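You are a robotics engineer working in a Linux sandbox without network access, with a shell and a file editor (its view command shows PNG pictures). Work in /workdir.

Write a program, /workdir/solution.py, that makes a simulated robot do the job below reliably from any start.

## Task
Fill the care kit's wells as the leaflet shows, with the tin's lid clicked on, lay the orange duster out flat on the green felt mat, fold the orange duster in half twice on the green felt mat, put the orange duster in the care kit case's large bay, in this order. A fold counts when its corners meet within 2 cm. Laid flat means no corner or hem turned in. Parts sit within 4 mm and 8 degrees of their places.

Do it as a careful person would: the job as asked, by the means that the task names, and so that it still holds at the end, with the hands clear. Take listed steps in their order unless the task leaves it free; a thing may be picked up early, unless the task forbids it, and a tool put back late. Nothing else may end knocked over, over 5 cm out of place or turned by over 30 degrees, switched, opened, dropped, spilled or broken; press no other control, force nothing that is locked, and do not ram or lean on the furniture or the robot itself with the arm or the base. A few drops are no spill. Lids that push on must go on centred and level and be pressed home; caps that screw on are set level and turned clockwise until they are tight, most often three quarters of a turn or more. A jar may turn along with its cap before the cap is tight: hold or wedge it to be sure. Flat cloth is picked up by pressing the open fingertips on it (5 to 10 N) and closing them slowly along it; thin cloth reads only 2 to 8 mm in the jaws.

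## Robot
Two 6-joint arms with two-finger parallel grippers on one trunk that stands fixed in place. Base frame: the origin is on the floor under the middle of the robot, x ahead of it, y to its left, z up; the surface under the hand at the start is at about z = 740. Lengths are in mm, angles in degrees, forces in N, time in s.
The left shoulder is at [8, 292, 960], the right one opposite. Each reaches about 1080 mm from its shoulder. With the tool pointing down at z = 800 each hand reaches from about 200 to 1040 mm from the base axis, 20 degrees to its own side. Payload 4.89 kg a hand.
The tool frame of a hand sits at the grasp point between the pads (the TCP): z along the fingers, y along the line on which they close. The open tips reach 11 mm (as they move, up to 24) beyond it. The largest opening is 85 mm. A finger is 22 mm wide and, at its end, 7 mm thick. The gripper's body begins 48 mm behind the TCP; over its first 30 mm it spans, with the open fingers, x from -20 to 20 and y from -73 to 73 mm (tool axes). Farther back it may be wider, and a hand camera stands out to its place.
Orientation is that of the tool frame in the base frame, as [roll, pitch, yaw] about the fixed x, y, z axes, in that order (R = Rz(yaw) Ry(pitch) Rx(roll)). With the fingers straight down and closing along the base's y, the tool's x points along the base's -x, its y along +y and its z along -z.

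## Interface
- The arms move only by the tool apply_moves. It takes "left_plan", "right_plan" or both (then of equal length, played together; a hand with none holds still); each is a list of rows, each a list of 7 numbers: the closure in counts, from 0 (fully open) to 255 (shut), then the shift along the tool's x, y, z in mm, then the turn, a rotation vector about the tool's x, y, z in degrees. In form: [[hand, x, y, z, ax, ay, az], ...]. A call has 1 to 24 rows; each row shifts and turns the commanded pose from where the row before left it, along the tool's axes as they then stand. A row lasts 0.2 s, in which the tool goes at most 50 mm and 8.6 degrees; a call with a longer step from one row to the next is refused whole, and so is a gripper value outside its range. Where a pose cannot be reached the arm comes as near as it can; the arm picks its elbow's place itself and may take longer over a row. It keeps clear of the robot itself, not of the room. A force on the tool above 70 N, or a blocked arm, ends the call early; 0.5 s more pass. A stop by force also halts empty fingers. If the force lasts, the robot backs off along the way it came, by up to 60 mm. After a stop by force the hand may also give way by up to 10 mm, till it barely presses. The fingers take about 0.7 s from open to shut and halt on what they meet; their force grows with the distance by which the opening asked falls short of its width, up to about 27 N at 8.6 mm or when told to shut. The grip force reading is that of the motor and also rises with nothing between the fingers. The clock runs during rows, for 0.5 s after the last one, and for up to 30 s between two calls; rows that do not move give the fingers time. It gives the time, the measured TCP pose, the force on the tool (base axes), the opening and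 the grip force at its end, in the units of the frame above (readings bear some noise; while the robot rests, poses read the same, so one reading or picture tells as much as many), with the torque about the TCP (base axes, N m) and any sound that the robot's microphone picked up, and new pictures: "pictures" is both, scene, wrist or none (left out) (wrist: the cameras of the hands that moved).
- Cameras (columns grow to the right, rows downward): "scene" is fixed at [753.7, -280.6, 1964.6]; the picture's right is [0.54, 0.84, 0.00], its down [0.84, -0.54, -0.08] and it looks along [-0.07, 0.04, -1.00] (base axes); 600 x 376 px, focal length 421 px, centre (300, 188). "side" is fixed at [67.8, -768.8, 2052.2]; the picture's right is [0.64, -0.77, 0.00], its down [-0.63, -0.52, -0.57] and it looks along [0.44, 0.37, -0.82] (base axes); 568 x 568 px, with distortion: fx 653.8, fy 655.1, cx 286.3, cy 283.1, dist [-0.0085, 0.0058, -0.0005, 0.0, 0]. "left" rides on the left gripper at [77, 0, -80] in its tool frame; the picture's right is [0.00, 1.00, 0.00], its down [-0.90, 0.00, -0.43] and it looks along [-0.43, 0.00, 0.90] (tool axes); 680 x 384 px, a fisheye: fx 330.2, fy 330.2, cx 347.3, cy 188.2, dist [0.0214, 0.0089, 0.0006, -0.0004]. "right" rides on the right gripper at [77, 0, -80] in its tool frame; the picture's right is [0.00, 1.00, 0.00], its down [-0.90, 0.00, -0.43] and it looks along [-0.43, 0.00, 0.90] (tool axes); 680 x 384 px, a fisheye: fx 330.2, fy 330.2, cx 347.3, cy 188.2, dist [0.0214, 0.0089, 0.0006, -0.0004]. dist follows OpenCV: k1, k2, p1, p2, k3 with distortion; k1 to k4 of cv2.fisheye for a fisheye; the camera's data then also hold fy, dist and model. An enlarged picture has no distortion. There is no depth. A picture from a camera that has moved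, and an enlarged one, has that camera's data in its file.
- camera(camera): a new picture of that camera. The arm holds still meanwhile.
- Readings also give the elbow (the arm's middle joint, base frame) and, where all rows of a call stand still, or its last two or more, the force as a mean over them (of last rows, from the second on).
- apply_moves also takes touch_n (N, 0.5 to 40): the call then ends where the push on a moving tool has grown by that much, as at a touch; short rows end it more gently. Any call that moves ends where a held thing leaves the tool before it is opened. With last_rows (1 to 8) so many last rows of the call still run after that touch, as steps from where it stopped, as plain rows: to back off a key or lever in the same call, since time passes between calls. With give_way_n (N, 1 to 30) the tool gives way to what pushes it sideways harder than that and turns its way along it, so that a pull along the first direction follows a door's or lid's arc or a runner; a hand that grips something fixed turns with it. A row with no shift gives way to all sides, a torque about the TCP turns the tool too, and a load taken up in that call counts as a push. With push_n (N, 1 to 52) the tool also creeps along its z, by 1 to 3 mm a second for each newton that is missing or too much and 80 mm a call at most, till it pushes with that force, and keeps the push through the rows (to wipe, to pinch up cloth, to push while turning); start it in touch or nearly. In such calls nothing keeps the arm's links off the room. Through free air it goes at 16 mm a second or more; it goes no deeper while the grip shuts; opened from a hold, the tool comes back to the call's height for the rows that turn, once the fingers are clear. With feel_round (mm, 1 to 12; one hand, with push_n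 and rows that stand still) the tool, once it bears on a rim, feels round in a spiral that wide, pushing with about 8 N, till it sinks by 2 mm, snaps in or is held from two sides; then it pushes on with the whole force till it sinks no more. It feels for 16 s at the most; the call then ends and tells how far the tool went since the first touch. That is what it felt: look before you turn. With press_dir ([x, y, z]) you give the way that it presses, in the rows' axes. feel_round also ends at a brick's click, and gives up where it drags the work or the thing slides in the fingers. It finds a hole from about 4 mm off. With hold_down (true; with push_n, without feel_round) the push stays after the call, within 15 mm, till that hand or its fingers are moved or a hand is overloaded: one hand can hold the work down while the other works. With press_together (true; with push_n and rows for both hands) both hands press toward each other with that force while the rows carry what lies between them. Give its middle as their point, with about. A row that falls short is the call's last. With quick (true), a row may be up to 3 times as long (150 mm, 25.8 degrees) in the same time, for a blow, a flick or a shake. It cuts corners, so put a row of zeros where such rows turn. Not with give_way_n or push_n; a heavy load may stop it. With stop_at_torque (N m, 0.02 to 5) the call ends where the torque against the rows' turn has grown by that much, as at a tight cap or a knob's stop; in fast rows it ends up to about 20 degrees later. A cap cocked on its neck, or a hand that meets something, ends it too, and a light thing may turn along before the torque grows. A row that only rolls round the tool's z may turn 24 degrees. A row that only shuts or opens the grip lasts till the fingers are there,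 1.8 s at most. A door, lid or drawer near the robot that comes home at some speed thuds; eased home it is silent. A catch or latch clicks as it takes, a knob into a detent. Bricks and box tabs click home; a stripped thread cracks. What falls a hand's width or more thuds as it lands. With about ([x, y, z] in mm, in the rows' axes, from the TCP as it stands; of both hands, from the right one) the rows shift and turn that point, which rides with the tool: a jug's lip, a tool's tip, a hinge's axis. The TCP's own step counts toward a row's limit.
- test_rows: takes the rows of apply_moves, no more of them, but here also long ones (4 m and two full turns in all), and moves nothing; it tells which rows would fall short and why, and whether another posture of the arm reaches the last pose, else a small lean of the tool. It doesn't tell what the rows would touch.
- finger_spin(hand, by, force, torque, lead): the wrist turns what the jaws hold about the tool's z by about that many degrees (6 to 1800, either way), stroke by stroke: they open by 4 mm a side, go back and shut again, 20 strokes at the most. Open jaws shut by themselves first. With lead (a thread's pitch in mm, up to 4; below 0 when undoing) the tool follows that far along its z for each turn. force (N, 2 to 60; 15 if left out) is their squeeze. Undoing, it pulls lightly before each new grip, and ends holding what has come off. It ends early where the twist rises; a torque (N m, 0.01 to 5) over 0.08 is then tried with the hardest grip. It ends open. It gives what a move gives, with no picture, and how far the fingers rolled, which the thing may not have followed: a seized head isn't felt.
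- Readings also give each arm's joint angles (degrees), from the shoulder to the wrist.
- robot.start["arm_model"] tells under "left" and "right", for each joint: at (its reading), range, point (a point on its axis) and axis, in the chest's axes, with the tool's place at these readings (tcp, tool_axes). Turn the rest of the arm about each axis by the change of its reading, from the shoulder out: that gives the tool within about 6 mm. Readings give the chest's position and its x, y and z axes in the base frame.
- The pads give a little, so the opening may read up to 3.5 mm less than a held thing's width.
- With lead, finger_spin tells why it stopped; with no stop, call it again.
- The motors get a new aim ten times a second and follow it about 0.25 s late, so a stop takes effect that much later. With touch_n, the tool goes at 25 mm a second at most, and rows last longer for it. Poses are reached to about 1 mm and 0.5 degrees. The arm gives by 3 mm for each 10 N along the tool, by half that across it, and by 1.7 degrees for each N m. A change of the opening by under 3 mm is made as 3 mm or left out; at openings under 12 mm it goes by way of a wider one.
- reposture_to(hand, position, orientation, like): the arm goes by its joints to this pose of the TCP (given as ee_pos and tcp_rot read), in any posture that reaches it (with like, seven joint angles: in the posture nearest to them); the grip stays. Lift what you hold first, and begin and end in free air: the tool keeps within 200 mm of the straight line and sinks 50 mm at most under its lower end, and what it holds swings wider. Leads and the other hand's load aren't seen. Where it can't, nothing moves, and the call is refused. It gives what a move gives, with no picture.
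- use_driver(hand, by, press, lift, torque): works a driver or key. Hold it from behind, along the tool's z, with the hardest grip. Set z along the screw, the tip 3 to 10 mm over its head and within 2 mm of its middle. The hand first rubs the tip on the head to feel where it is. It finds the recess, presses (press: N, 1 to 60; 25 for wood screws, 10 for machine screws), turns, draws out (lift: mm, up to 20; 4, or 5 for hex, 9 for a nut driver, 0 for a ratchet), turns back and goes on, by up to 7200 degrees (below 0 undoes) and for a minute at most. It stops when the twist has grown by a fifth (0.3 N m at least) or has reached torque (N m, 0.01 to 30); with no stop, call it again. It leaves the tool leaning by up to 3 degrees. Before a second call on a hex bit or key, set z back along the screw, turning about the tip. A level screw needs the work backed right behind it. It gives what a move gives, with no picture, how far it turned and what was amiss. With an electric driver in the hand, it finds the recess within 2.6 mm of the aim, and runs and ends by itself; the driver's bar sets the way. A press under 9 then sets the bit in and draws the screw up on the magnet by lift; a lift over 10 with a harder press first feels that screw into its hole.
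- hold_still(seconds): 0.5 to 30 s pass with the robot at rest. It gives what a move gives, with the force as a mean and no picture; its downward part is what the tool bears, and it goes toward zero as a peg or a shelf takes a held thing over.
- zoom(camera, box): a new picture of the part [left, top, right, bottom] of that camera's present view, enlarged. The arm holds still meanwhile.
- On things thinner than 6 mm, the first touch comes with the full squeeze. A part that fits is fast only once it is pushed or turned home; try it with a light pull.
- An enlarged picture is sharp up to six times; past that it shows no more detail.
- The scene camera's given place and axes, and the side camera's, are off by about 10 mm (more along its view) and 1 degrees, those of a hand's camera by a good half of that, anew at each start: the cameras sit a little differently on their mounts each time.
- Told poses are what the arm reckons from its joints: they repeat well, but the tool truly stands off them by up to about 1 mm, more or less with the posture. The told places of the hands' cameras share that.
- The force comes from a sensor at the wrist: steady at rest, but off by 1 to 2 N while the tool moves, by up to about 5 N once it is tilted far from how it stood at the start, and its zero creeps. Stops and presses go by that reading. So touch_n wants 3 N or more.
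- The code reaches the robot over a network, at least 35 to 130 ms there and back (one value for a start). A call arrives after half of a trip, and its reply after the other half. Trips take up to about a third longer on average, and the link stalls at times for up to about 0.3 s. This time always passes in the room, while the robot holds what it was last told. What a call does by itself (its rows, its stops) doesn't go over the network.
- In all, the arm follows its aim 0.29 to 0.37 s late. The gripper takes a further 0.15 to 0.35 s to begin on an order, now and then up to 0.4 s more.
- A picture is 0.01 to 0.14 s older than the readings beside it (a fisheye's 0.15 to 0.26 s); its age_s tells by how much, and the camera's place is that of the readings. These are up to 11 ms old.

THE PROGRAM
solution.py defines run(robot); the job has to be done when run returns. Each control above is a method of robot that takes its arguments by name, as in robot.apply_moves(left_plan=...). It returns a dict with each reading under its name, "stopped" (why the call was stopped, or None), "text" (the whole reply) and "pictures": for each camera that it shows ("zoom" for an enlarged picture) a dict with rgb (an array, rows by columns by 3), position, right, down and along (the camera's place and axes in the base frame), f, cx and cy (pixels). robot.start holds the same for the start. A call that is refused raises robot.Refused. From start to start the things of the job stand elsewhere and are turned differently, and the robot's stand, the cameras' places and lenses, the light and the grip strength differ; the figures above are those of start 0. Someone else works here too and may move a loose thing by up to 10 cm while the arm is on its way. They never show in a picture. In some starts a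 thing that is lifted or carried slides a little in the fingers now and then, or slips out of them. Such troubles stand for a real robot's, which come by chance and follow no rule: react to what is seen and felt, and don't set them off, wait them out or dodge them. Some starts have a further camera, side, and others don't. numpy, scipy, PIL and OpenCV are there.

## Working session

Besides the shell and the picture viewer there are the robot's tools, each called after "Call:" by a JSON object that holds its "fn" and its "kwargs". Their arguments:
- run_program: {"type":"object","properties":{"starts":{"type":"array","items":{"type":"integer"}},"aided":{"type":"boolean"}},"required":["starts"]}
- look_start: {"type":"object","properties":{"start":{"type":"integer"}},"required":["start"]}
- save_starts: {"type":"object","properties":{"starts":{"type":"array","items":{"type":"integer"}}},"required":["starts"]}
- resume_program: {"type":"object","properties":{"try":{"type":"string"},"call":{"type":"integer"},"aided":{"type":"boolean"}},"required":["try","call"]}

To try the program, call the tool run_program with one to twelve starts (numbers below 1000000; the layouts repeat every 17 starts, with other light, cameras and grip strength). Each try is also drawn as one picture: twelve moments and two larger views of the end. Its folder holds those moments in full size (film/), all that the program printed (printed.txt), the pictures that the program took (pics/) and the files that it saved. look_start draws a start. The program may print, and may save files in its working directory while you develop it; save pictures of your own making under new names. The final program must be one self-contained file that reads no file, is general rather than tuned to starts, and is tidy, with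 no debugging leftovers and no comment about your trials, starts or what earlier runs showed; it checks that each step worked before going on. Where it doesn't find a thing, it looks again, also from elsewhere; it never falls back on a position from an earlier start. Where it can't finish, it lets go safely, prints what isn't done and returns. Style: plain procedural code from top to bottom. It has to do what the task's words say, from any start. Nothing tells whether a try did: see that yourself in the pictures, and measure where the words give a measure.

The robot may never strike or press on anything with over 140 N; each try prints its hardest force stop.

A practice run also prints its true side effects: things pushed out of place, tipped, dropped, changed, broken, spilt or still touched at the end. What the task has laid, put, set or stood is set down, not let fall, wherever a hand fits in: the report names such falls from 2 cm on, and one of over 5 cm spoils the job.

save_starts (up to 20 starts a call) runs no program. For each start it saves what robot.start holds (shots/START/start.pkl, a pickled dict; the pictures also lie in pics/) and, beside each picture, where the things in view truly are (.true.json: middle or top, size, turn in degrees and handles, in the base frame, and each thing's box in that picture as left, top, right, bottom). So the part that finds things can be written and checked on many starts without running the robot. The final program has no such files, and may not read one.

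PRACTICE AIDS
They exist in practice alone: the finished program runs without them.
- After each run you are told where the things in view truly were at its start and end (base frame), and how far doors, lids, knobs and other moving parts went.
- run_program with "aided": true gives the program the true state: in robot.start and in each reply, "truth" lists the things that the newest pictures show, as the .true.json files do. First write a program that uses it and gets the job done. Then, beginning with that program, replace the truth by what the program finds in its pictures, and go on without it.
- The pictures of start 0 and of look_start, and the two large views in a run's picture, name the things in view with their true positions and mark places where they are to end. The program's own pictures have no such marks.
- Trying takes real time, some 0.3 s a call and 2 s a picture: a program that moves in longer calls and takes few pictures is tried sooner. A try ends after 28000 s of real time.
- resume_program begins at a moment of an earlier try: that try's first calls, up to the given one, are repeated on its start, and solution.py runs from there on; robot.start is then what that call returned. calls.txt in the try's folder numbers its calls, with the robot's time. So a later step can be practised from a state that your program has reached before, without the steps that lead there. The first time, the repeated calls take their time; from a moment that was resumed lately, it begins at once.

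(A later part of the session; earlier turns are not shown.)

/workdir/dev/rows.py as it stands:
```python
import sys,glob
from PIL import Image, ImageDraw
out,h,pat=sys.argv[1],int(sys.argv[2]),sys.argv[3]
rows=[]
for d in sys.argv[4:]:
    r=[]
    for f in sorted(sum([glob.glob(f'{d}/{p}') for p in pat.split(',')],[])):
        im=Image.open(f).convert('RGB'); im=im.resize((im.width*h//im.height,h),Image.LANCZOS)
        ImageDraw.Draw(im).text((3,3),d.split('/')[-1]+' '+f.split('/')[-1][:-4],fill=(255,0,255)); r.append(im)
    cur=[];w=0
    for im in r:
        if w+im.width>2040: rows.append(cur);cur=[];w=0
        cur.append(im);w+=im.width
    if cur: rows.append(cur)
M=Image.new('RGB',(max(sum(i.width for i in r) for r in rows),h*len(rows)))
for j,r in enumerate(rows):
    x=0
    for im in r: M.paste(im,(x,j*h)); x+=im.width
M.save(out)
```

```bash
cd /workdir; python3 dev/rows.py pics/a.png 240 'd*top.png' runs/019_start{0,1,4,6,7,10,13,15}; dev/brief 019_start{0,1,4,6,7,10,13,15}; cat runs/019_start1/log.txt; cat runs/019_start1/calls.txt | tail -25 | cut -c1-260
```

```text
== 019_start0
corner R 0.47;R [-77 152] 0 g 85.2 5.6;drawn True g 85.2 2.9;corner R 0.87;R [-132 -37] 0 g 85.2 1.6;drawn False g 85.2 1.6;L [-68 15] 0 R [25 -93] 0 g 3.2 7.5;stretch -1 141.42 150.17 g 2.9 3.6;L [95 116] 0 R [108 -8] 0 g 3.2 5.6;stretch -1 123.51 129.3 g 2.9 2;corner R 0.61;R [-51 138] 0 g 84.8 1.6;drawn True g 84.8 1.6;L [-113 34] 0 R [11 -68] 0 g 4.4 3.6;stretch -1 158.55 184.41 g 2.3 2.9;UNFINISHED the duster doesnt come to lie flat
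== 019_start1
corner R 0.51;R [-65 11] 0 g 85.1 2.9;drawn True g 85.1 2.9;UNFINISHED the duster isnt found
== 019_start4
corner R 0.49;R [-73 186] 0 g 85.3 2.8;drawn False g 85.3 2.8;L [-85 47] 2 R [-185 -25] 0 g 2 0;corner R 0.4;R [56 -98] 0 g 85.3 3.6;drawn False g 85.3 3.6;corner R 0.86;R [-180 -27] 0 g 85.3 1.5;drawn True g 85.3 1.5;L [-42 22] 27 R [35 -96] 1 g 6.9 9.7;stretch -1 139.92 137.8 g 1.5 2;L [-113 107] 1 R [-115 -16] 0 g 1.5 4.3;stretch 1 122.12 165.81 g 1.5 2;drawn back [188.5   0.    0. ] [-2.1 -0.9  3.4] [-1.9 -0.1  3. ] g 12.5 12.7;UNFINISHED the duster doesnt come to lie flat
== 019_start6
corner R 0.53;R [-69 25] 0 g 85.1 4;drawn False g 85.1 2.3;L [-47 14] 0 R [52 -106] 1 g 5.9 6.8;stretch -1 154.32 164.8 g 2 2;L [-131 71] 0 R [-113 -52] 1 g 10.4 6.8;stretch 1 124.4 125.21 g 7.6 2.9;drawn back [155.   0.   0.] [-2.  -1.   3.4] [-1.7  0.5  4. ] g 12.4 12.4;L [106 81] 0 R [114 -71] 1 g 7.9 2;stretch -1 152.93 165.61 g 2 2;L [-169 95] 1 R [-164 -54] 0 g 6.8 2.3;stretch 1 148.33 153 g 2 2.3;drawn back [144.   0.   0.] [-2.5 -0.7  2.7] [-1.7 -0.3  3.1] g 12.1 12.1;L [-147 90] 0 R [-154 -48] 0 g 2.3 2.3;stretch 1 136.72 141.8 g 2.3 2.3;drawn back [148.6   0.    0. ] [-3.  -0.3  3.8] [-2.1  0.3  3.6] g 12.8 11.5;UNFINISHED the duster doesnt come to lie flat
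== 019_start7
corner R 0.77;R [-88 91] 0 g 85.1 2.4;drawn True g 85.1 2.4;corner R 0.95;R [-73 -28] 0 g 85.1 2;drawn False g 85.1 2;L [-56 15] 0 R [36 -93] 0 g 8.8 0.9;corner R 06;R [-160 -61] 0 g 85.1 2.4;drawn False g 85.1 2;corner R 0.8;R [-76 -95] 0 g 85.1 1.5;drawn True g 85.1 1.5;L [-27 22] 1 R [46 -77] 0 g 2 2;stretch -1 123.65 119.42 g 2 2;UNFINISHED the duster doesnt come to lie flat
== 019_start10
corner R 0.27;R [-32 52] 0 g 85.2 6.8;drawn False g 85.2 2.5;corner R 0.7;R [-48 10] 0 g 85.2 3.7;drawn True g 85.2 1.6;corner R 0.59;R [-181 -117] 0 g 85.2 3.7;drawn False g 85.2 1.9;corner R 0.38;R [-174 7] 0 g 85.2 3.1;drawn True g 85.2 2.8;corner R 0.93;R [-159 -25] 0 g 85.2 1.6;drawn False g 85.2 1.6;L [-62 -4] 0 R [48 -94] 0 g 6.5 6.8;stretch -1 142.37 156.21 g 1.9 1.9;UNFINISHED the duster doesnt come to lie flat
== 019_start13
corner R 0.48;R [-45 22] 0 g 85.2 3.6;drawn False g 85.2 3.2;L [-61 69] 0 R [41 -43] 4 g 6 4.8;stretch -1 149.95 178.61 g 2 2.4;L [-96 86] 1 R [-66 -58] 0 g 4.8 2;stretch 1 148.41 150.8 g 2 2;drawn back [141.4   0.    0. ] [-0.8 -0.3 -1.1] [-1.2  0.2 -1.1] g 12 12;L [52 85] 4 R [50 -60] 3 g 2 1.6;stretch -1 146.21 164.9 g 2 1.6;L [-155 113] 0 R [-168 -36] 0 g 2.4 6.4;stretch 1 149.76 165.91 g 2.4 1.6;drawn back [144.6   0.    0. ] [-1.3 -0.3 -0.8] [-5.6  0.1  4.9] g 12 12;L [12 62] 1 R [29 -61] 0 g 2 2;stretch -1 124.58 122 g 2 2;UNFINISHED the duster doesnt come to lie flat
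== 019_start15
corner R 0.41;R [-5 161] 0 g 85.2 1.6;drawn False g 85.2 1.6;L [-78 19] 0 R [43 -79] 1 g 2.9 2.4;stretch -1 155.56 168.7 g 2.9 2.4;L [-63 141] 1 R [-117 32] 2 g 3.1 4.3;stretch 1 123.12 119.93 g 1.9 1.9;drawn back [140.9   0.    0. ] [-1.9  0.2  4.4] [-1.9  0.6  3.3] g 12.8 12.4;L [-146 90] 0 R [-151 -37] 0 g 3.1 2.9;stretch 1 125.96 137.4 g 1.9 2.9;drawn back [141.   0.   0.] [-1.4  0.2  3.6] [-2.3  0.8  3.1] g 12 12;L [110 89] 1 R [107 -65] 0 g 6 7.2;stretch -1 152.62 164.6 g 2.4 1.9;L [-155 103] 1 R [-163 -52] 0 g 7.6 1.9;stretch 1 155.69 165.21 g 1.9 1.9;drawn back [136.8   0.    0. ] [-1.6  0.1  3. ] [-2.6  1.   4.8] g 12 12.4;UNFINISHED the duster doesnt come to lie flat
   cloth  [[-151, 71, 9], [-75, 52, 0], [-93, -10, 1], [-40, 141, 1]] open 0.22 top 50.0 sides [ 79.  66. 161. 131.] diag [101.  96.]
[48/31 #21] flat? 0.22 [144.6  68.8 144.5 174.5] 16.72 |  | gap 85.1 85.1
[48/31 #21] hem -1.6 -1 |  | gap 85.1 85.1
[48/31 #21] corner right 0.51 |  | gap 85.1 85.1
[94/46 #25] pinch ('right', [-65.0, 11.0, 26.0], 0) |  | gap 85.1 2.9
[150/56 #29] drawn True |  | gap 85.1 2.9
UNFINISHED the duster isn't found
16 25.3 s camera
17 28.2 s apply_moves
18 28.3 s camera
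19 31.3 s apply_moves
20 31.4 s camera
21 31.5 s camera
22 33.8 s apply_moves
23 36.5 s apply_moves
24 38.2 s apply_moves
25 46.1 s apply_moves
26 47.3 s apply_moves
27 50.2 s apply_moves
28 53.7 s apply_moves
29 55.7 s apply_moves
30 57.8 s apply_moves
31 59.2 s apply_moves
32 61.7 s apply_moves
33 61.8 s camera
34 61.8 s camera
35 63.2 s apply_moves
36 63.3 s camera
37 63.4 s camera
38 65.2 s apply_moves
39 65.2 s camera
40 65.3 s camera
```

View /workdir/pics/a.png

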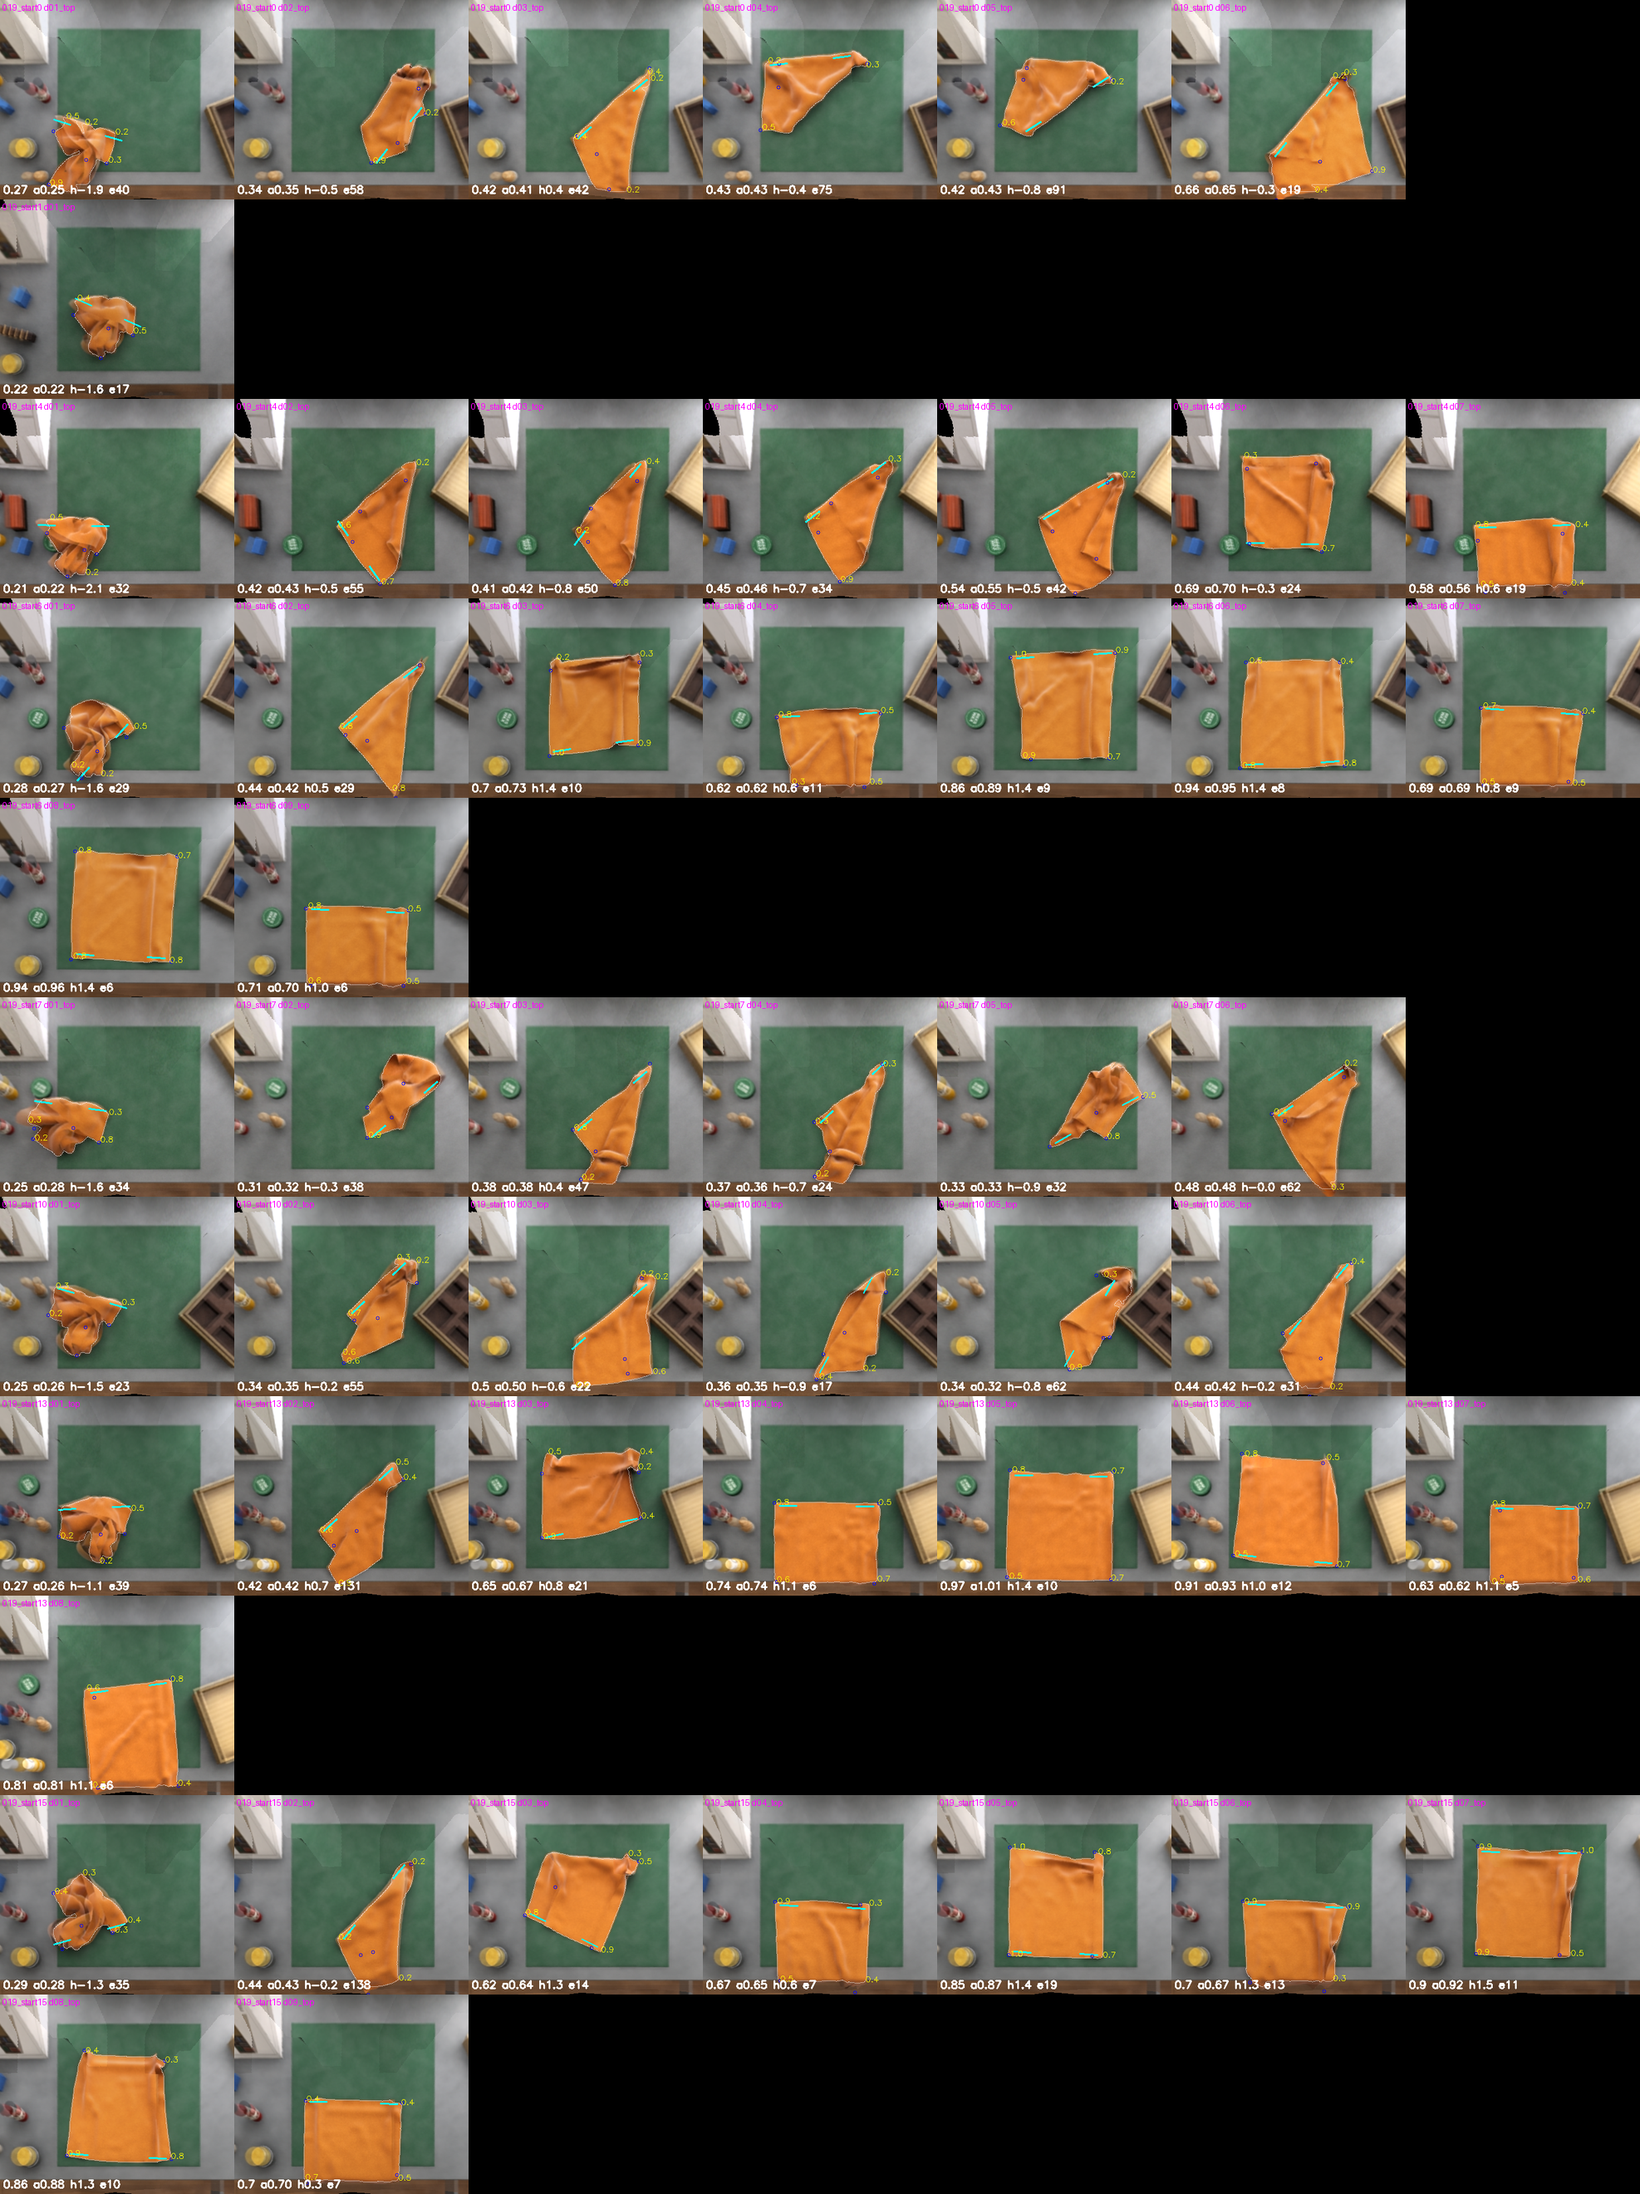

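```bash
cd /workdir; ls runs/019_start1 runs/019_start1/film runs/019_start1/pics | head -70; python3 dev/rows.py pics/a.png 330 'film/*' runs/019_start1
```

```text
runs/019_start1:
calls.txt
d01_top.png
film
film.png
log.txt
pics
printed.txt
solution.py
views.pkl

runs/019_start1/film:
00_0s.png
01_8s.png
02_14s.png
03_19s.png
04_25s.png
05_31s.png
06_37s.png
07_46s.png
08_54s.png
09_59s.png
10_65s.png
11_65s.png

runs/019_start1/pics:
000_left.json
000_left.png
000_right.json
000_right.png
000_scene.json
000_scene.png
000_side.json
000_side.png
003_left.json
003_left.png
006_left.json
006_left.png
008_left.json
008_left.png
011_left.json
011_left.png
015_right.json
015_right.png
017_right.json
017_right.png
020_right.json
020_right.png
022_right.json
022_right.png
025_left.json
025_left.png
026_right.json
026_right.png
042_left.json
042_left.png
043_right.json
043_right.png
045_left.json
045_left.png
046_right.json
046_right.png
049_left.json
049_left.png
050_right.json
050_right.png
```

View /workdir/pics/a.png

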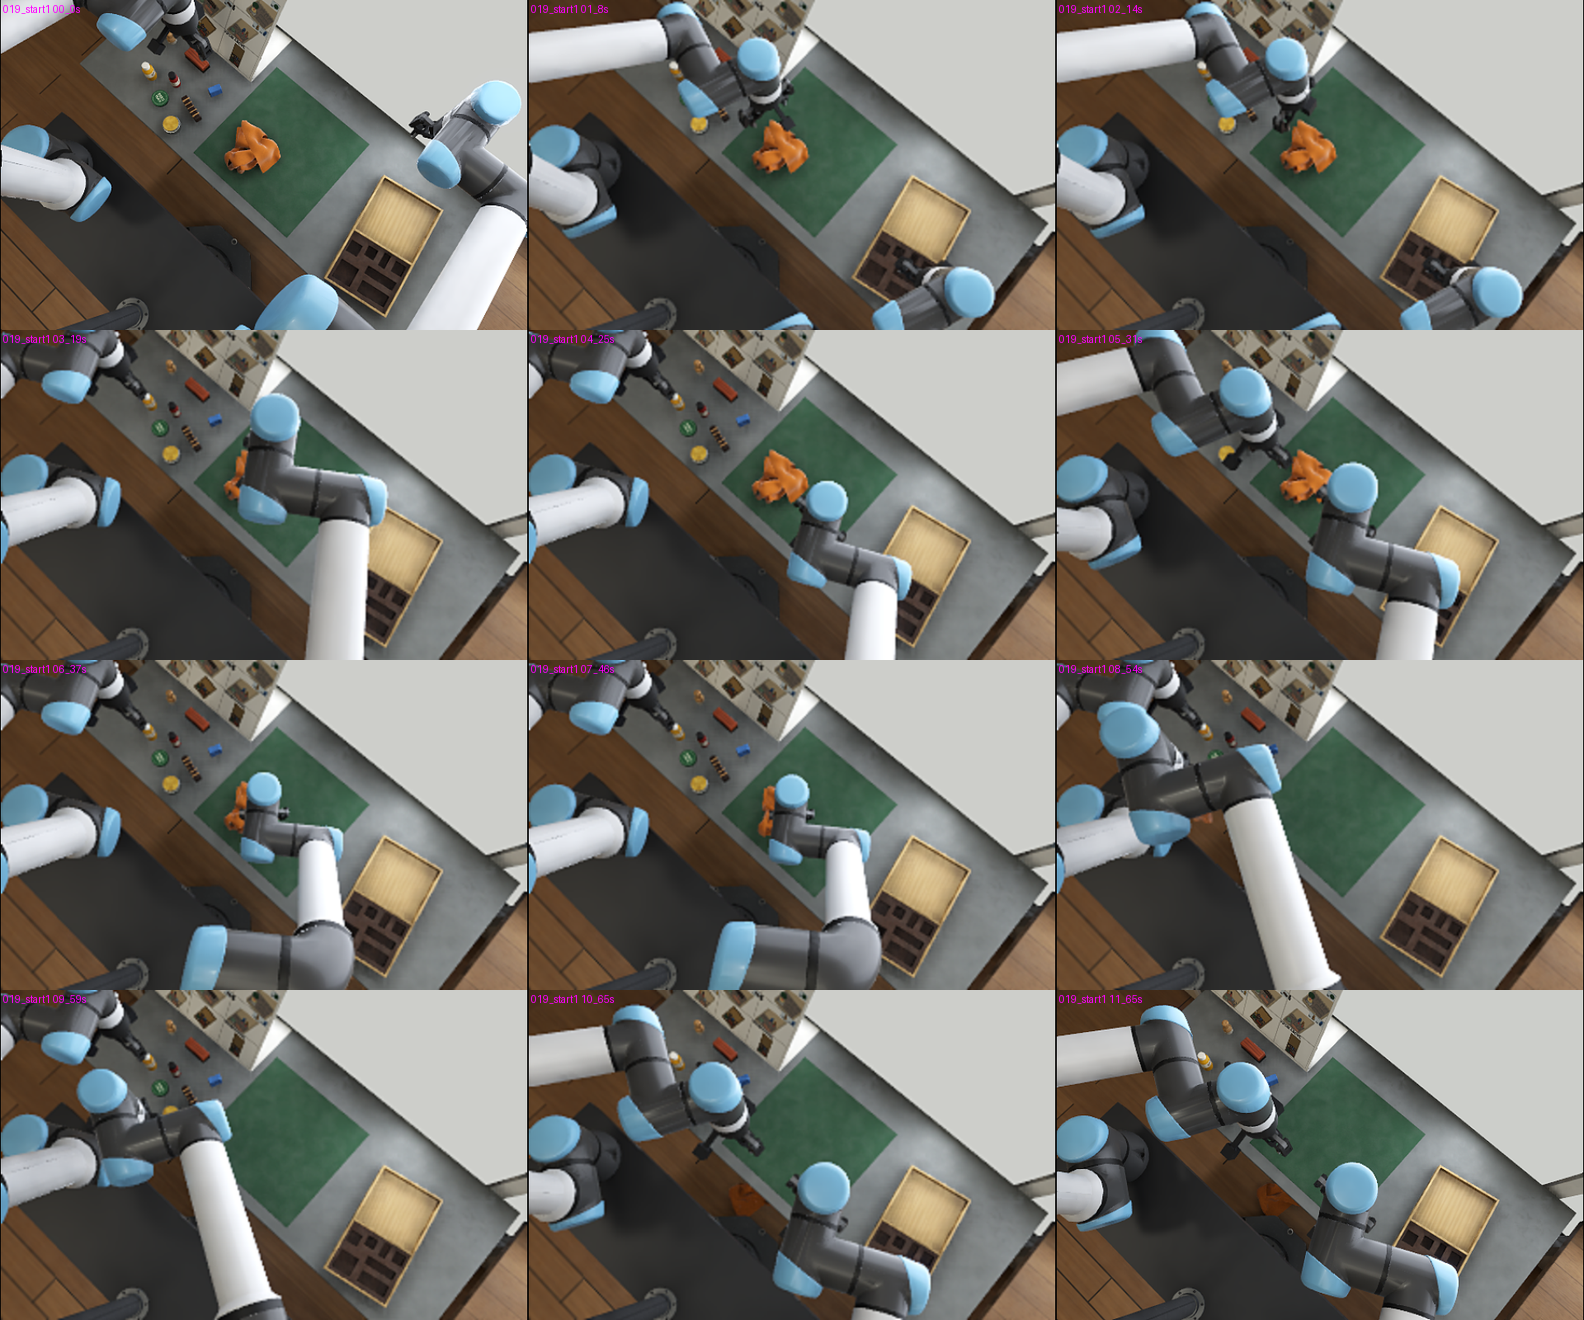

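```bash
cd /workdir; cat dev/p2_camera.py; sed -n 1,40p dev/p3_mat.py; grep -n -A6 "^def on_mat\|^def on_table\|^def in_case" dev/p4_parts.py; sed -n 1,150p dev/p5_kit.py; grep -h "flat?\|cloth" runs/019_start6/log.txt runs/019_start13/log.txt | cut -c1-200 | tail -22; tail -3 runs/019_start6/calls.txt
```

```text
# ---------------------------------------------------------------- cameras

CAMERA_PLACE = vec(77, 0, -80)
CAMERA_AXES = np.array([[0, -0.903, -0.43], [1, 0, 0], [0, -0.43, 0.903]])


def take(camera, box=None):
    """A new picture, or an enlarged part of the camera's view."""
    if box is None:
        picture = W["robot"].camera(camera=camera)["pictures"][camera]
    else:
        picture = W["robot"].zoom(camera=camera, box=[int(round(side)) for side in box])["pictures"]["zoom"]
    return dict(picture, camera=camera, gap=gap(camera) if camera in HANDS else None)


def frame(picture, mount=None):
    """The camera's place and axes (as columns), corrected by what is known of its mount."""
    if mount is None:
        mount = W["mount"].get(picture["camera"], np.zeros(6))
    axes = np.column_stack([picture["right"], picture["down"], picture["along"]])
    return picture["position"] + axes @ mount[:3], axes @ Rotation.from_rotvec(mount[3:], degrees=True).as_matrix()


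def lens(picture, radius):
    """Distorted radius for a ray's angle off the axis (fisheye) or its tangent (other lenses)."""
    k = picture.get("dist")
    if k is None:
        return radius
    r2 = radius * radius
    if picture["model"] == "fisheye":
        return radius * (1 + r2 * (k[0] + r2 * (k[1] + r2 * (k[2] + r2 * k[3]))))
    return radius * (1 + r2 * (k[0] + r2 * (k[1] + r2 * k[4])))


def project(picture, points, mount=None):
    """Pixel positions of points given in the base frame."""
    place, axes = frame(picture, mount)
    local = (np.asarray(points, float) - place) @ axes
    across = np.maximum(np.hypot(local[..., 0], local[..., 1]), 1e-9)
    if picture.get("model") == "fisheye":
        radius = np.arctan2(across, local[..., 2])
    else:
        radius = np.minimum(across / np.maximum(local[..., 2], 1e-3), 3.0)
    scale = lens(picture, radius) / across
    return np.stack([picture["cx"] + picture["f"] * scale * local[..., 0],
                     picture["cy"] + picture.get("fy", picture["f"]) * scale * local[..., 1]], -1)


def rays(picture, pixels):
    """The camera's place and the unit directions in which it sees these pixels."""
    place, axes = frame(picture)
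    pixels = np.asarray(pixels, float)
    x = (pixels[..., 0] - picture["cx"]) / picture["f"]
    y = (pixels[..., 1] - picture["cy"]) / picture.get("fy", picture["f"])
    seen = np.maximum(np.hypot(x, y), 1e-9)
    radius = seen.copy()
    for _ in range(6):
        radius = radius * seen / lens(picture, radius)
    angle = radius if picture.get("model") == "fisheye" else np.arctan(radius)
    local = np.stack([np.sin(angle) * x / seen, np.sin(angle) * y / seen, np.cos(angle)], -1)
    return place, local @ axes.T


def on_level(picture, pixels, z):
    place, directions = rays(picture, pixels)
    return place + directions * ((z - place[2]) / np.minimum(directions[..., 2:], -1e-3))


def grid(centre, half, cell):
    """Level points around the centre; rows run along x and columns along y."""
    half = np.broadcast_to(half, 2)
    x, y = (np.arange(-h, h + cell / 2, cell) for h in half)
    return np.stack(np.broadcast_arrays(centre[0] + x[:, None], centre[1] + y[None, :], centre[2]), -1)


def sample(image, pixels):
    """The image's values at any array of pixel positions."""
    flat = pixels.reshape(-1, 2).astype(np.float32)
    table = np.vstack([flat, np.zeros((256 - len(flat) % 256, 2), np.float32)]).reshape(-1, 256, 2)
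    values = cv2.remap(image, table, None, cv2.INTER_LINEAR, borderMode=cv2.BORDER_REPLICATE)
    return values.reshape(-1, *image.shape[2:])[:len(flat)].reshape(*pixels.shape[:-1], *image.shape[2:])


def in_view(picture, pixels):
    """Which pixels lie in the picture and clear of the hand's own fingers."""
    rows, columns = picture["rgb"].shape[:2]
    u, v = pixels[..., 0], pixels[..., 1]
    inside = (u > 2) & (u < columns - 3) & (v > 2) & (v < rows - 3)
    return inside & (sample(fingers(picture), pixels) == 0)


def fingers(picture):
    if "fingers" not in picture:
        plain = picture.get("model") != "fisheye"
        picture["fingers"] = np.zeros(picture["rgb"].shape[:2], np.uint8) if plain else finger_mask(picture)
    return picture["fingers"]


def finger_mask(picture):
    """The part of a hand's picture that its fingers and the lens's rim may cover."""
    rows, columns = picture["rgb"].shape[:2]
    mask = np.zeros((rows, columns), np.uint8)
    place, axes = frame(picture, np.zeros(6))
    tool = axes @ CAMERA_AXES.T
    tcp = place - tool @ CAMERA_PLACE
    inner, tip = picture["gap"] / 2, tip_length(picture["gap"])
    for side in (-1, 1):
        for (y0, y1), (z0, z1), x in (((inner, inner + 8), (tip, tip - 40), 11),
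                                      ((inner + 6, inner + 14), (tip - 18, tip - 45), 11),
                                      ((inner + 4, max(inner + 32, 55)), (tip - 44, -70), 19)):
            block = [(a, side * b, c) for a in (-x, x) for b in (y0, y1) for c in (z0, z1)]
            outline = cv2.convexHull(project(picture, tcp + np.array(block) @ tool.T).astype(np.int32))
            cv2.fillConvexPoly(mask, outline, 255)
    mask[rows - 8:] = 255
    v, u = np.mgrid[:rows, :columns]
    mask[np.hypot(u - picture["cx"], v - picture["cy"]) > 1.08 * picture["f"]] = 255
    return cv2.dilate(mask, np.ones((7, 7) if picture["camera"] in W["mount"] else (41, 41), np.uint8))


# ---------------------------------------------------------------- seeing the mat and the case

TABLE, MAT_TOP, MAT_HALF = 740.0, 742.0, 184.8
# The case in its own axes: x across it, y from the wells toward the large bay, z up from its underside.
FLOOR, FOAM, RIM = 6.0, 20.0, 26.0
CASE = (0.0, 0.0, 95.0, 169.0)
INSERT = (0.0, -87.7, 88.0, 74.9)
BAY = (0.0, 78.0, 87.0, 83.0)
WELLS = {"tin": (-52.6, -124.4, 27, 27), "brush": (37.0, -132.8, 41, 16.5), "slicker": (34.3, -86.9, 43, 12),
         "eraser": (22.5, -40.3, 10, 20), "dauber": (65.2, -39.4, 15.4, 15.4), "dye": (-19.3, -40.9, 14.4, 14.4),
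         "oil": (-64.3, -54.7, 16.9, 16.9)}


def colours(picture):
    """The picture with its colour cast and exposure evened out, so that the table is mid grey."""
    gain = W["gain"].get(picture["camera"], np.ones(3) / 255)
    return cv2.GaussianBlur(picture["rgb"].astype(np.float32), (3, 3), 0.6) * gain.astype(np.float32)


def greenness(rgb):
    return (rgb[..., 1] - np.maximum(rgb[..., 0], rgb[..., 2])) / (rgb[..., 1] + 0.05)


def placed(place, points):
    """Points of a thing in the base frame; its place is x, y, z and yaw."""
    return place[:3] + np.asarray(points, float) @ spin(UP, place[3]).T


def rectangle(box, z, spacing):
    """Points along the sides of a level rectangle (middle x, y and half sizes), and the outward direction at each."""
    points, outward = [], []
    for side in range(4):
        out, across = heading(90 * side), heading(90 * side + 90)
        depth, length = box[2 + side % 2], box[3 - side % 2] - 3
        for place in np.linspace(-length, length, int(2 * length / spacing) + 2):
            points.append(vec(box[0], box[1], z) + depth * out + place * across)
            outward.append(out)
    return np.array(points), np.array(outward)
143:def on_mat(point, margin=0.0):
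144-    return np.abs(point - W["mat"])[..., :2].max(-1) < MAT_HALF + margin
145-
146-
147:def on_table(point, margin=0.0):
148-    """Whether a place lies on the open part of the table: past its near edge and short of the leaflet."""
149-    ahead, left = np.moveaxis(point - W["mat"], -1, 0)[:2]
150-    return (ahead > margin - 222) & (left < 600 - margin) & ((ahead < 88 - margin) | (left < 205 - margin))
151-
152-
153:def in_case(point, margin=0.0):
154-    local = (point - W["case"][:3]) @ spin(UP, W["case"][3])
155-    return (np.abs(local[..., 0]) < CASE[2] + margin) & (np.abs(local[..., 1]) < CASE[3] + margin)
156-
157-
158-def grounded(point):
159-    """The point under this one on the table, the mat or the inside of the case."""


# ---------------------------------------------------------------- getting to know the table

SIDE = {"left": 1, "right": -1}
CRUISE = 900.0


def beside_mat(ahead, left, z):
    return at_height(W["mat"] + (ahead, left, 0), z)


def look(hand, point, yaw=0.0, pitch=0.0):
    go(hand, point, yaw, pitch, rest=1)
    return take(hand)


def rise(hand, z=CRUISE):
    point = W["aim"][hand][0]
    if point[2] < z - 1:
        go(hand, at_height(point, z))


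def park(hand, busy=None):
    """Takes a hand off to its own side, well away from the place where the other one will be busy."""
    aside = 420 if busy is None else max(420, SIDE[hand] * (busy - W["mat"])[1] + 330)
    point = vec(min(W["mat"][0] - 130, 640), W["mat"][1] + SIDE[hand] * aside, 960)
    if np.linalg.norm(point - W["aim"][hand][0]) > 10:
        rise(hand)
        go(hand, point, 0)


def calibrate(hand):
    """Looks at the mat from four sides and fits the hand camera's mount to it."""
    for attempt in range(3):
        back = 40 * attempt
        pictures = [look(hand, beside_mat(ahead - back, SIDE[hand] * aside, z), SIDE[hand] * yaw)
                    for ahead, aside, z, yaw in ((-70, 20, 1060, 0), (-60, 110, 960, 80), (-110, 120, 900, 0),
                                                 (-60, 110, 960, -80))]
        balance(hand, pictures)
        if fit_outlines([("mat", picture) for picture in pictures], (36, 14, 5, 3), remount=True) > 0.35:
            return pictures
    raise Unfinished(f"the {hand} camera doesn't make out the mat's edges")


def find_mat(robot):
    pictures = [dict(picture, camera=camera, gap=85) for camera, picture in robot.start["pictures"].items()]
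    for left in (300, 0, -300, None):
        middle = search_mat(pictures)
        if middle is not None:
            W["mat"], W["mat place"] = middle, vec(*middle, 0)
            return
        if left is not None:
            glide({hand: [(vec(560, left + SIDE[hand] * 250, 1100), down(0))] for hand in HANDS}, rest=1)
            pictures = [take(camera) for camera in ("scene", *HANDS)]
    raise Unfinished("the green mat isn't found")


def case_point(x, y, z):
    return placed(W["case"], (x, y, z))


def nearest_yaw(hand, point, yaw, period=180.0):
    """Of the yaws that close the fingers along the same line, the one that is easiest on the wrist."""
    middle = azimuth(hand, point)
    return middle + wrap(yaw - middle, period)


def fit_case(picture, holding=None):
    """Fits the case's place to a picture of the right hand. Tells whether the fit is good."""
    before = W["case"]
    parts = seated_parts() + ([(holding, *in_hand("right"))] if holding else [])
    share = fit_outlines([("case", behind(picture, parts))], (14, 6, 3, 2))
    note("case", share, W["case"] - before)
    return share > 0.42


def find_case(holding=None):
    """Searches the table to the right of the mat for the case, and fits its place closely."""
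    pictures = []
    for ahead, left in ((-30, -340), (-110, -250), (-110, -480), (-110, 0)):
        pictures.append(look("right", beside_mat(ahead, left, 1040)))
        place = search_case(pictures)
        if place is not None:
            W["case"] = place
            fit_case(pictures[-1], holding)
            if fit_case(look_into_case(0), holding):
                return
    raise Unfinished("the case isn't found")


def look_into_case(turn):
    point = case_point(0, INSERT[1], 140)
    return look("right", point, nearest_yaw("right", point, W["case"][3], 90) + turn)


def duster_cells(pictures, z=750.0, cell=4.0):
    """The level cells round the mat, and which of them the duster covers."""
    cells = grid(beside_mat(-20, 60, z), (260, 400), cell)
    orange = top_view(pictures, cells, lambda picture: evidence(picture, "duster") > 0)[0] > 0.5
    labels, count = ndimage.label(ndimage.binary_opening(orange & on_table(cells, -15), iterations=2))
    if not count:
        return cells, labels > 0
    return cells, ndimage.binary_fill_holes(labels == 1 + np.argmax(np.bincount(labels.ravel())[1:]))


def survey():
    """Looks over the table with the left hand; notes where the duster and the loose parts are."""
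    park("right")
    rise("left")
    pictures = [look("left", beside_mat(ahead, left, 950)) for ahead, left in
                ((-110, 60), (-130, 200), (-10, 280), (-130, 380), (-30, 480))]
    cells, covered = duster_cells(pictures)
    W["duster"] = cells[covered]
    W["parts"], W["survey"] = {}, pictures
    for name in SHAPES:
        if name not in W["filled"]:
            score, foot, axes = search_part(name, pictures, beside_mat(-20, 200, TABLE), (210, 400))
            note("survey", name, score, foot)
            if score > -0.05:
                W["parts"][name] = (foot, axes)


# ---------------------------------------------------------------- picking up and setting down

# Where each part is gripped: its width there, and the height of the fingertips over its foot.
GRIPS = {"tin": (52, 15.5), "lid": (52, 1.2), "brush": (31, 17), "slicker": (22, 16.5), "eraser": (18, 17),
         "dauber": (26.5, 12.6), "dye": (27, 28), "oil": (32, 32)}


def body(name, foot, axes):
    return foot + skeleton(name).reshape(-1, 3) @ axes.T


def seated_parts():
    return [(name, seat(name)[0], spin(UP, seat(name)[1])) for name in W["filled"]]


def obstacles(without=None):
    """Points on the leaflet, the case and the parts, which the gripper has to keep clear of."""
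    leaflet = [beside_mat(85 + 0.73 * up, left, TABLE + up) for up in range(0, 270, 10) for left in range(200, 640, 10)]
    loose = [body(name, *place) for name, place in W["parts"].items() if name != without]
    rim = placed(W["case"], rectangle(CASE, RIM, 8)[0])
    return np.vstack([leaflet, rim, *loose, *(body(*part) for part in seated_parts())])


def clearance(tips, yaw, opening, points):
    """The least level distance from these points to an upright gripper with its fingertips at this place."""
    ahead, aside, up = ((points - tips) @ spin(UP, yaw)).T
    blocks = ((-3, -11, 11, opening / 2 + 8), (16, -13, 13, opening / 2 + 16), (38, -20, 20, opening / 2 + 34),
   cloth  [[-157, 89, 2], [-155, -111, 1], [114, -125, 7], [102, 142, 6]] open 0.86 top 16.0 sides [201. 270. 268. 265.] diag [347. 362.]
[505/151 #80] flat? 0.89 [213.1 278.8 263.1 268.9] 8.97 |  | gap 85.1 85.1
   cloth  [[-180, 154, 1], [-174, -114, 1], [90, -102, 1], [90, 139, 1]] open 0.94 top 14.0 sides [269. 265. 242. 271.] diag [373. 367.]
[618/184 #98] flat? 0.95 [271.  272.7 239.3 276.2] 7.92 |  | gap 84.8 84.8
   cloth  [[-224, 130, -73], [-214, -86, -76], [-39, -124, 2], [-25, 138, 4]] open 0.69 top 16.0 sides [217. 195. 263. 214.] diag [324. 305.]
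   cloth  [[-159, 148, 1], [-165, -109, 1], [104, -124, 1], [117, 138, 1]] open 0.94 top 13.0 sides [258. 270. 263. 277.] diag [380. 376.]
[761/234 #125] flat? 0.96 [273.7 259.7 272.3 254.1] 5.82 |  | gap 85.1 85.1
   cloth  [[-226, 134, -77], [-227, -103, -72], [-33, -116, 2], [-28, 147, 2]] open 0.71 top 14.0 sides [238. 208. 264. 214.] diag [326. 329.]
   cloth  [[-169, 62, 15], [-98, 72, 1], [-97, 10, 10], [-104, 180, 1]] open 0.27 top 58.0 sides [ 73.  63. 170. 135.] diag [ 89. 108.]
[50/32 #21] flat? 0.26 [153.6 163.9 107.4 141.4] 38.52 |  | gap 85.2 85.2
   cloth  [[-229, 66, -1], [-90, 16, 1], [41, -102, 8], [-127, 75, 2]] open 0.42 top 27.0 sides [148. 178. 246. 102.] diag [320.  70.]
[204/71 #35] flat? 0.42 [417.3 143.2 363.5 284.1] 130.85 |  | gap 85.2 84.8
   cloth  [[-108, 143, 1], [-56, -110, 15], [59, -106, 12], [57, 143, 2]] open 0.65 top 27.0 sides [260. 116. 250. 166.] diag [301. 279.]
[347/106 #53] flat? 0.67 [251.8 190.4 223.1 223. ] 20.61 |  | gap 85.2 84.8
   cloth  [[-220, 141, -67], [-225, -109, -69], [-19, -121, 1], [-18, 147, 1]] open 0.74 top 10.0 sides [251. 218. 269. 213.] diag [338. 337.]
   cloth  [[-208, 151, -1], [-214, -114, 8], [61, -120, 1], [66, 144, 1]] open 0.97 top 11.0 sides [266. 276. 265. 275.] diag [383. 382.]
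[542/158 #80] flat? 1.01 [272.7 267.7 276.6 271.9] 9.7 |  | gap 85.2 85.2
   cloth  [[-153, 172, 1], [-179, -94, 10], [83, -58, 1], [107, 150, 2]] open 0.91 top 24.0 sides [268. 266. 210. 262.] diag [331. 377.]
[650/192 #98] flat? 0.93 [274.4 232.8 267.4 274.2] 11.84 |  | gap 85.2 85.2
   cloth  [[-207, 84, -73], [-210, -100, -75], [-27, -113, 1], [-37, 88, 1]] open 0.63 top 9.0 sides [185. 199. 202. 185.] diag [278. 267.]
   cloth  [[-236, 79, -37], [-232, -126, -2], [41, -109, 1], [-5, 89, 1]] open 0.81 top 14.0 sides [209. 275. 204. 234.] diag [338. 313.]
[797/245 #125] flat? 0.81 [225.3 272.7 231.5 249.7] 6.24 |  | gap 85.2 85.2
145 272.8 s apply_moves
146 276.1 s apply_moves
147 277.4 s apply_moves
```

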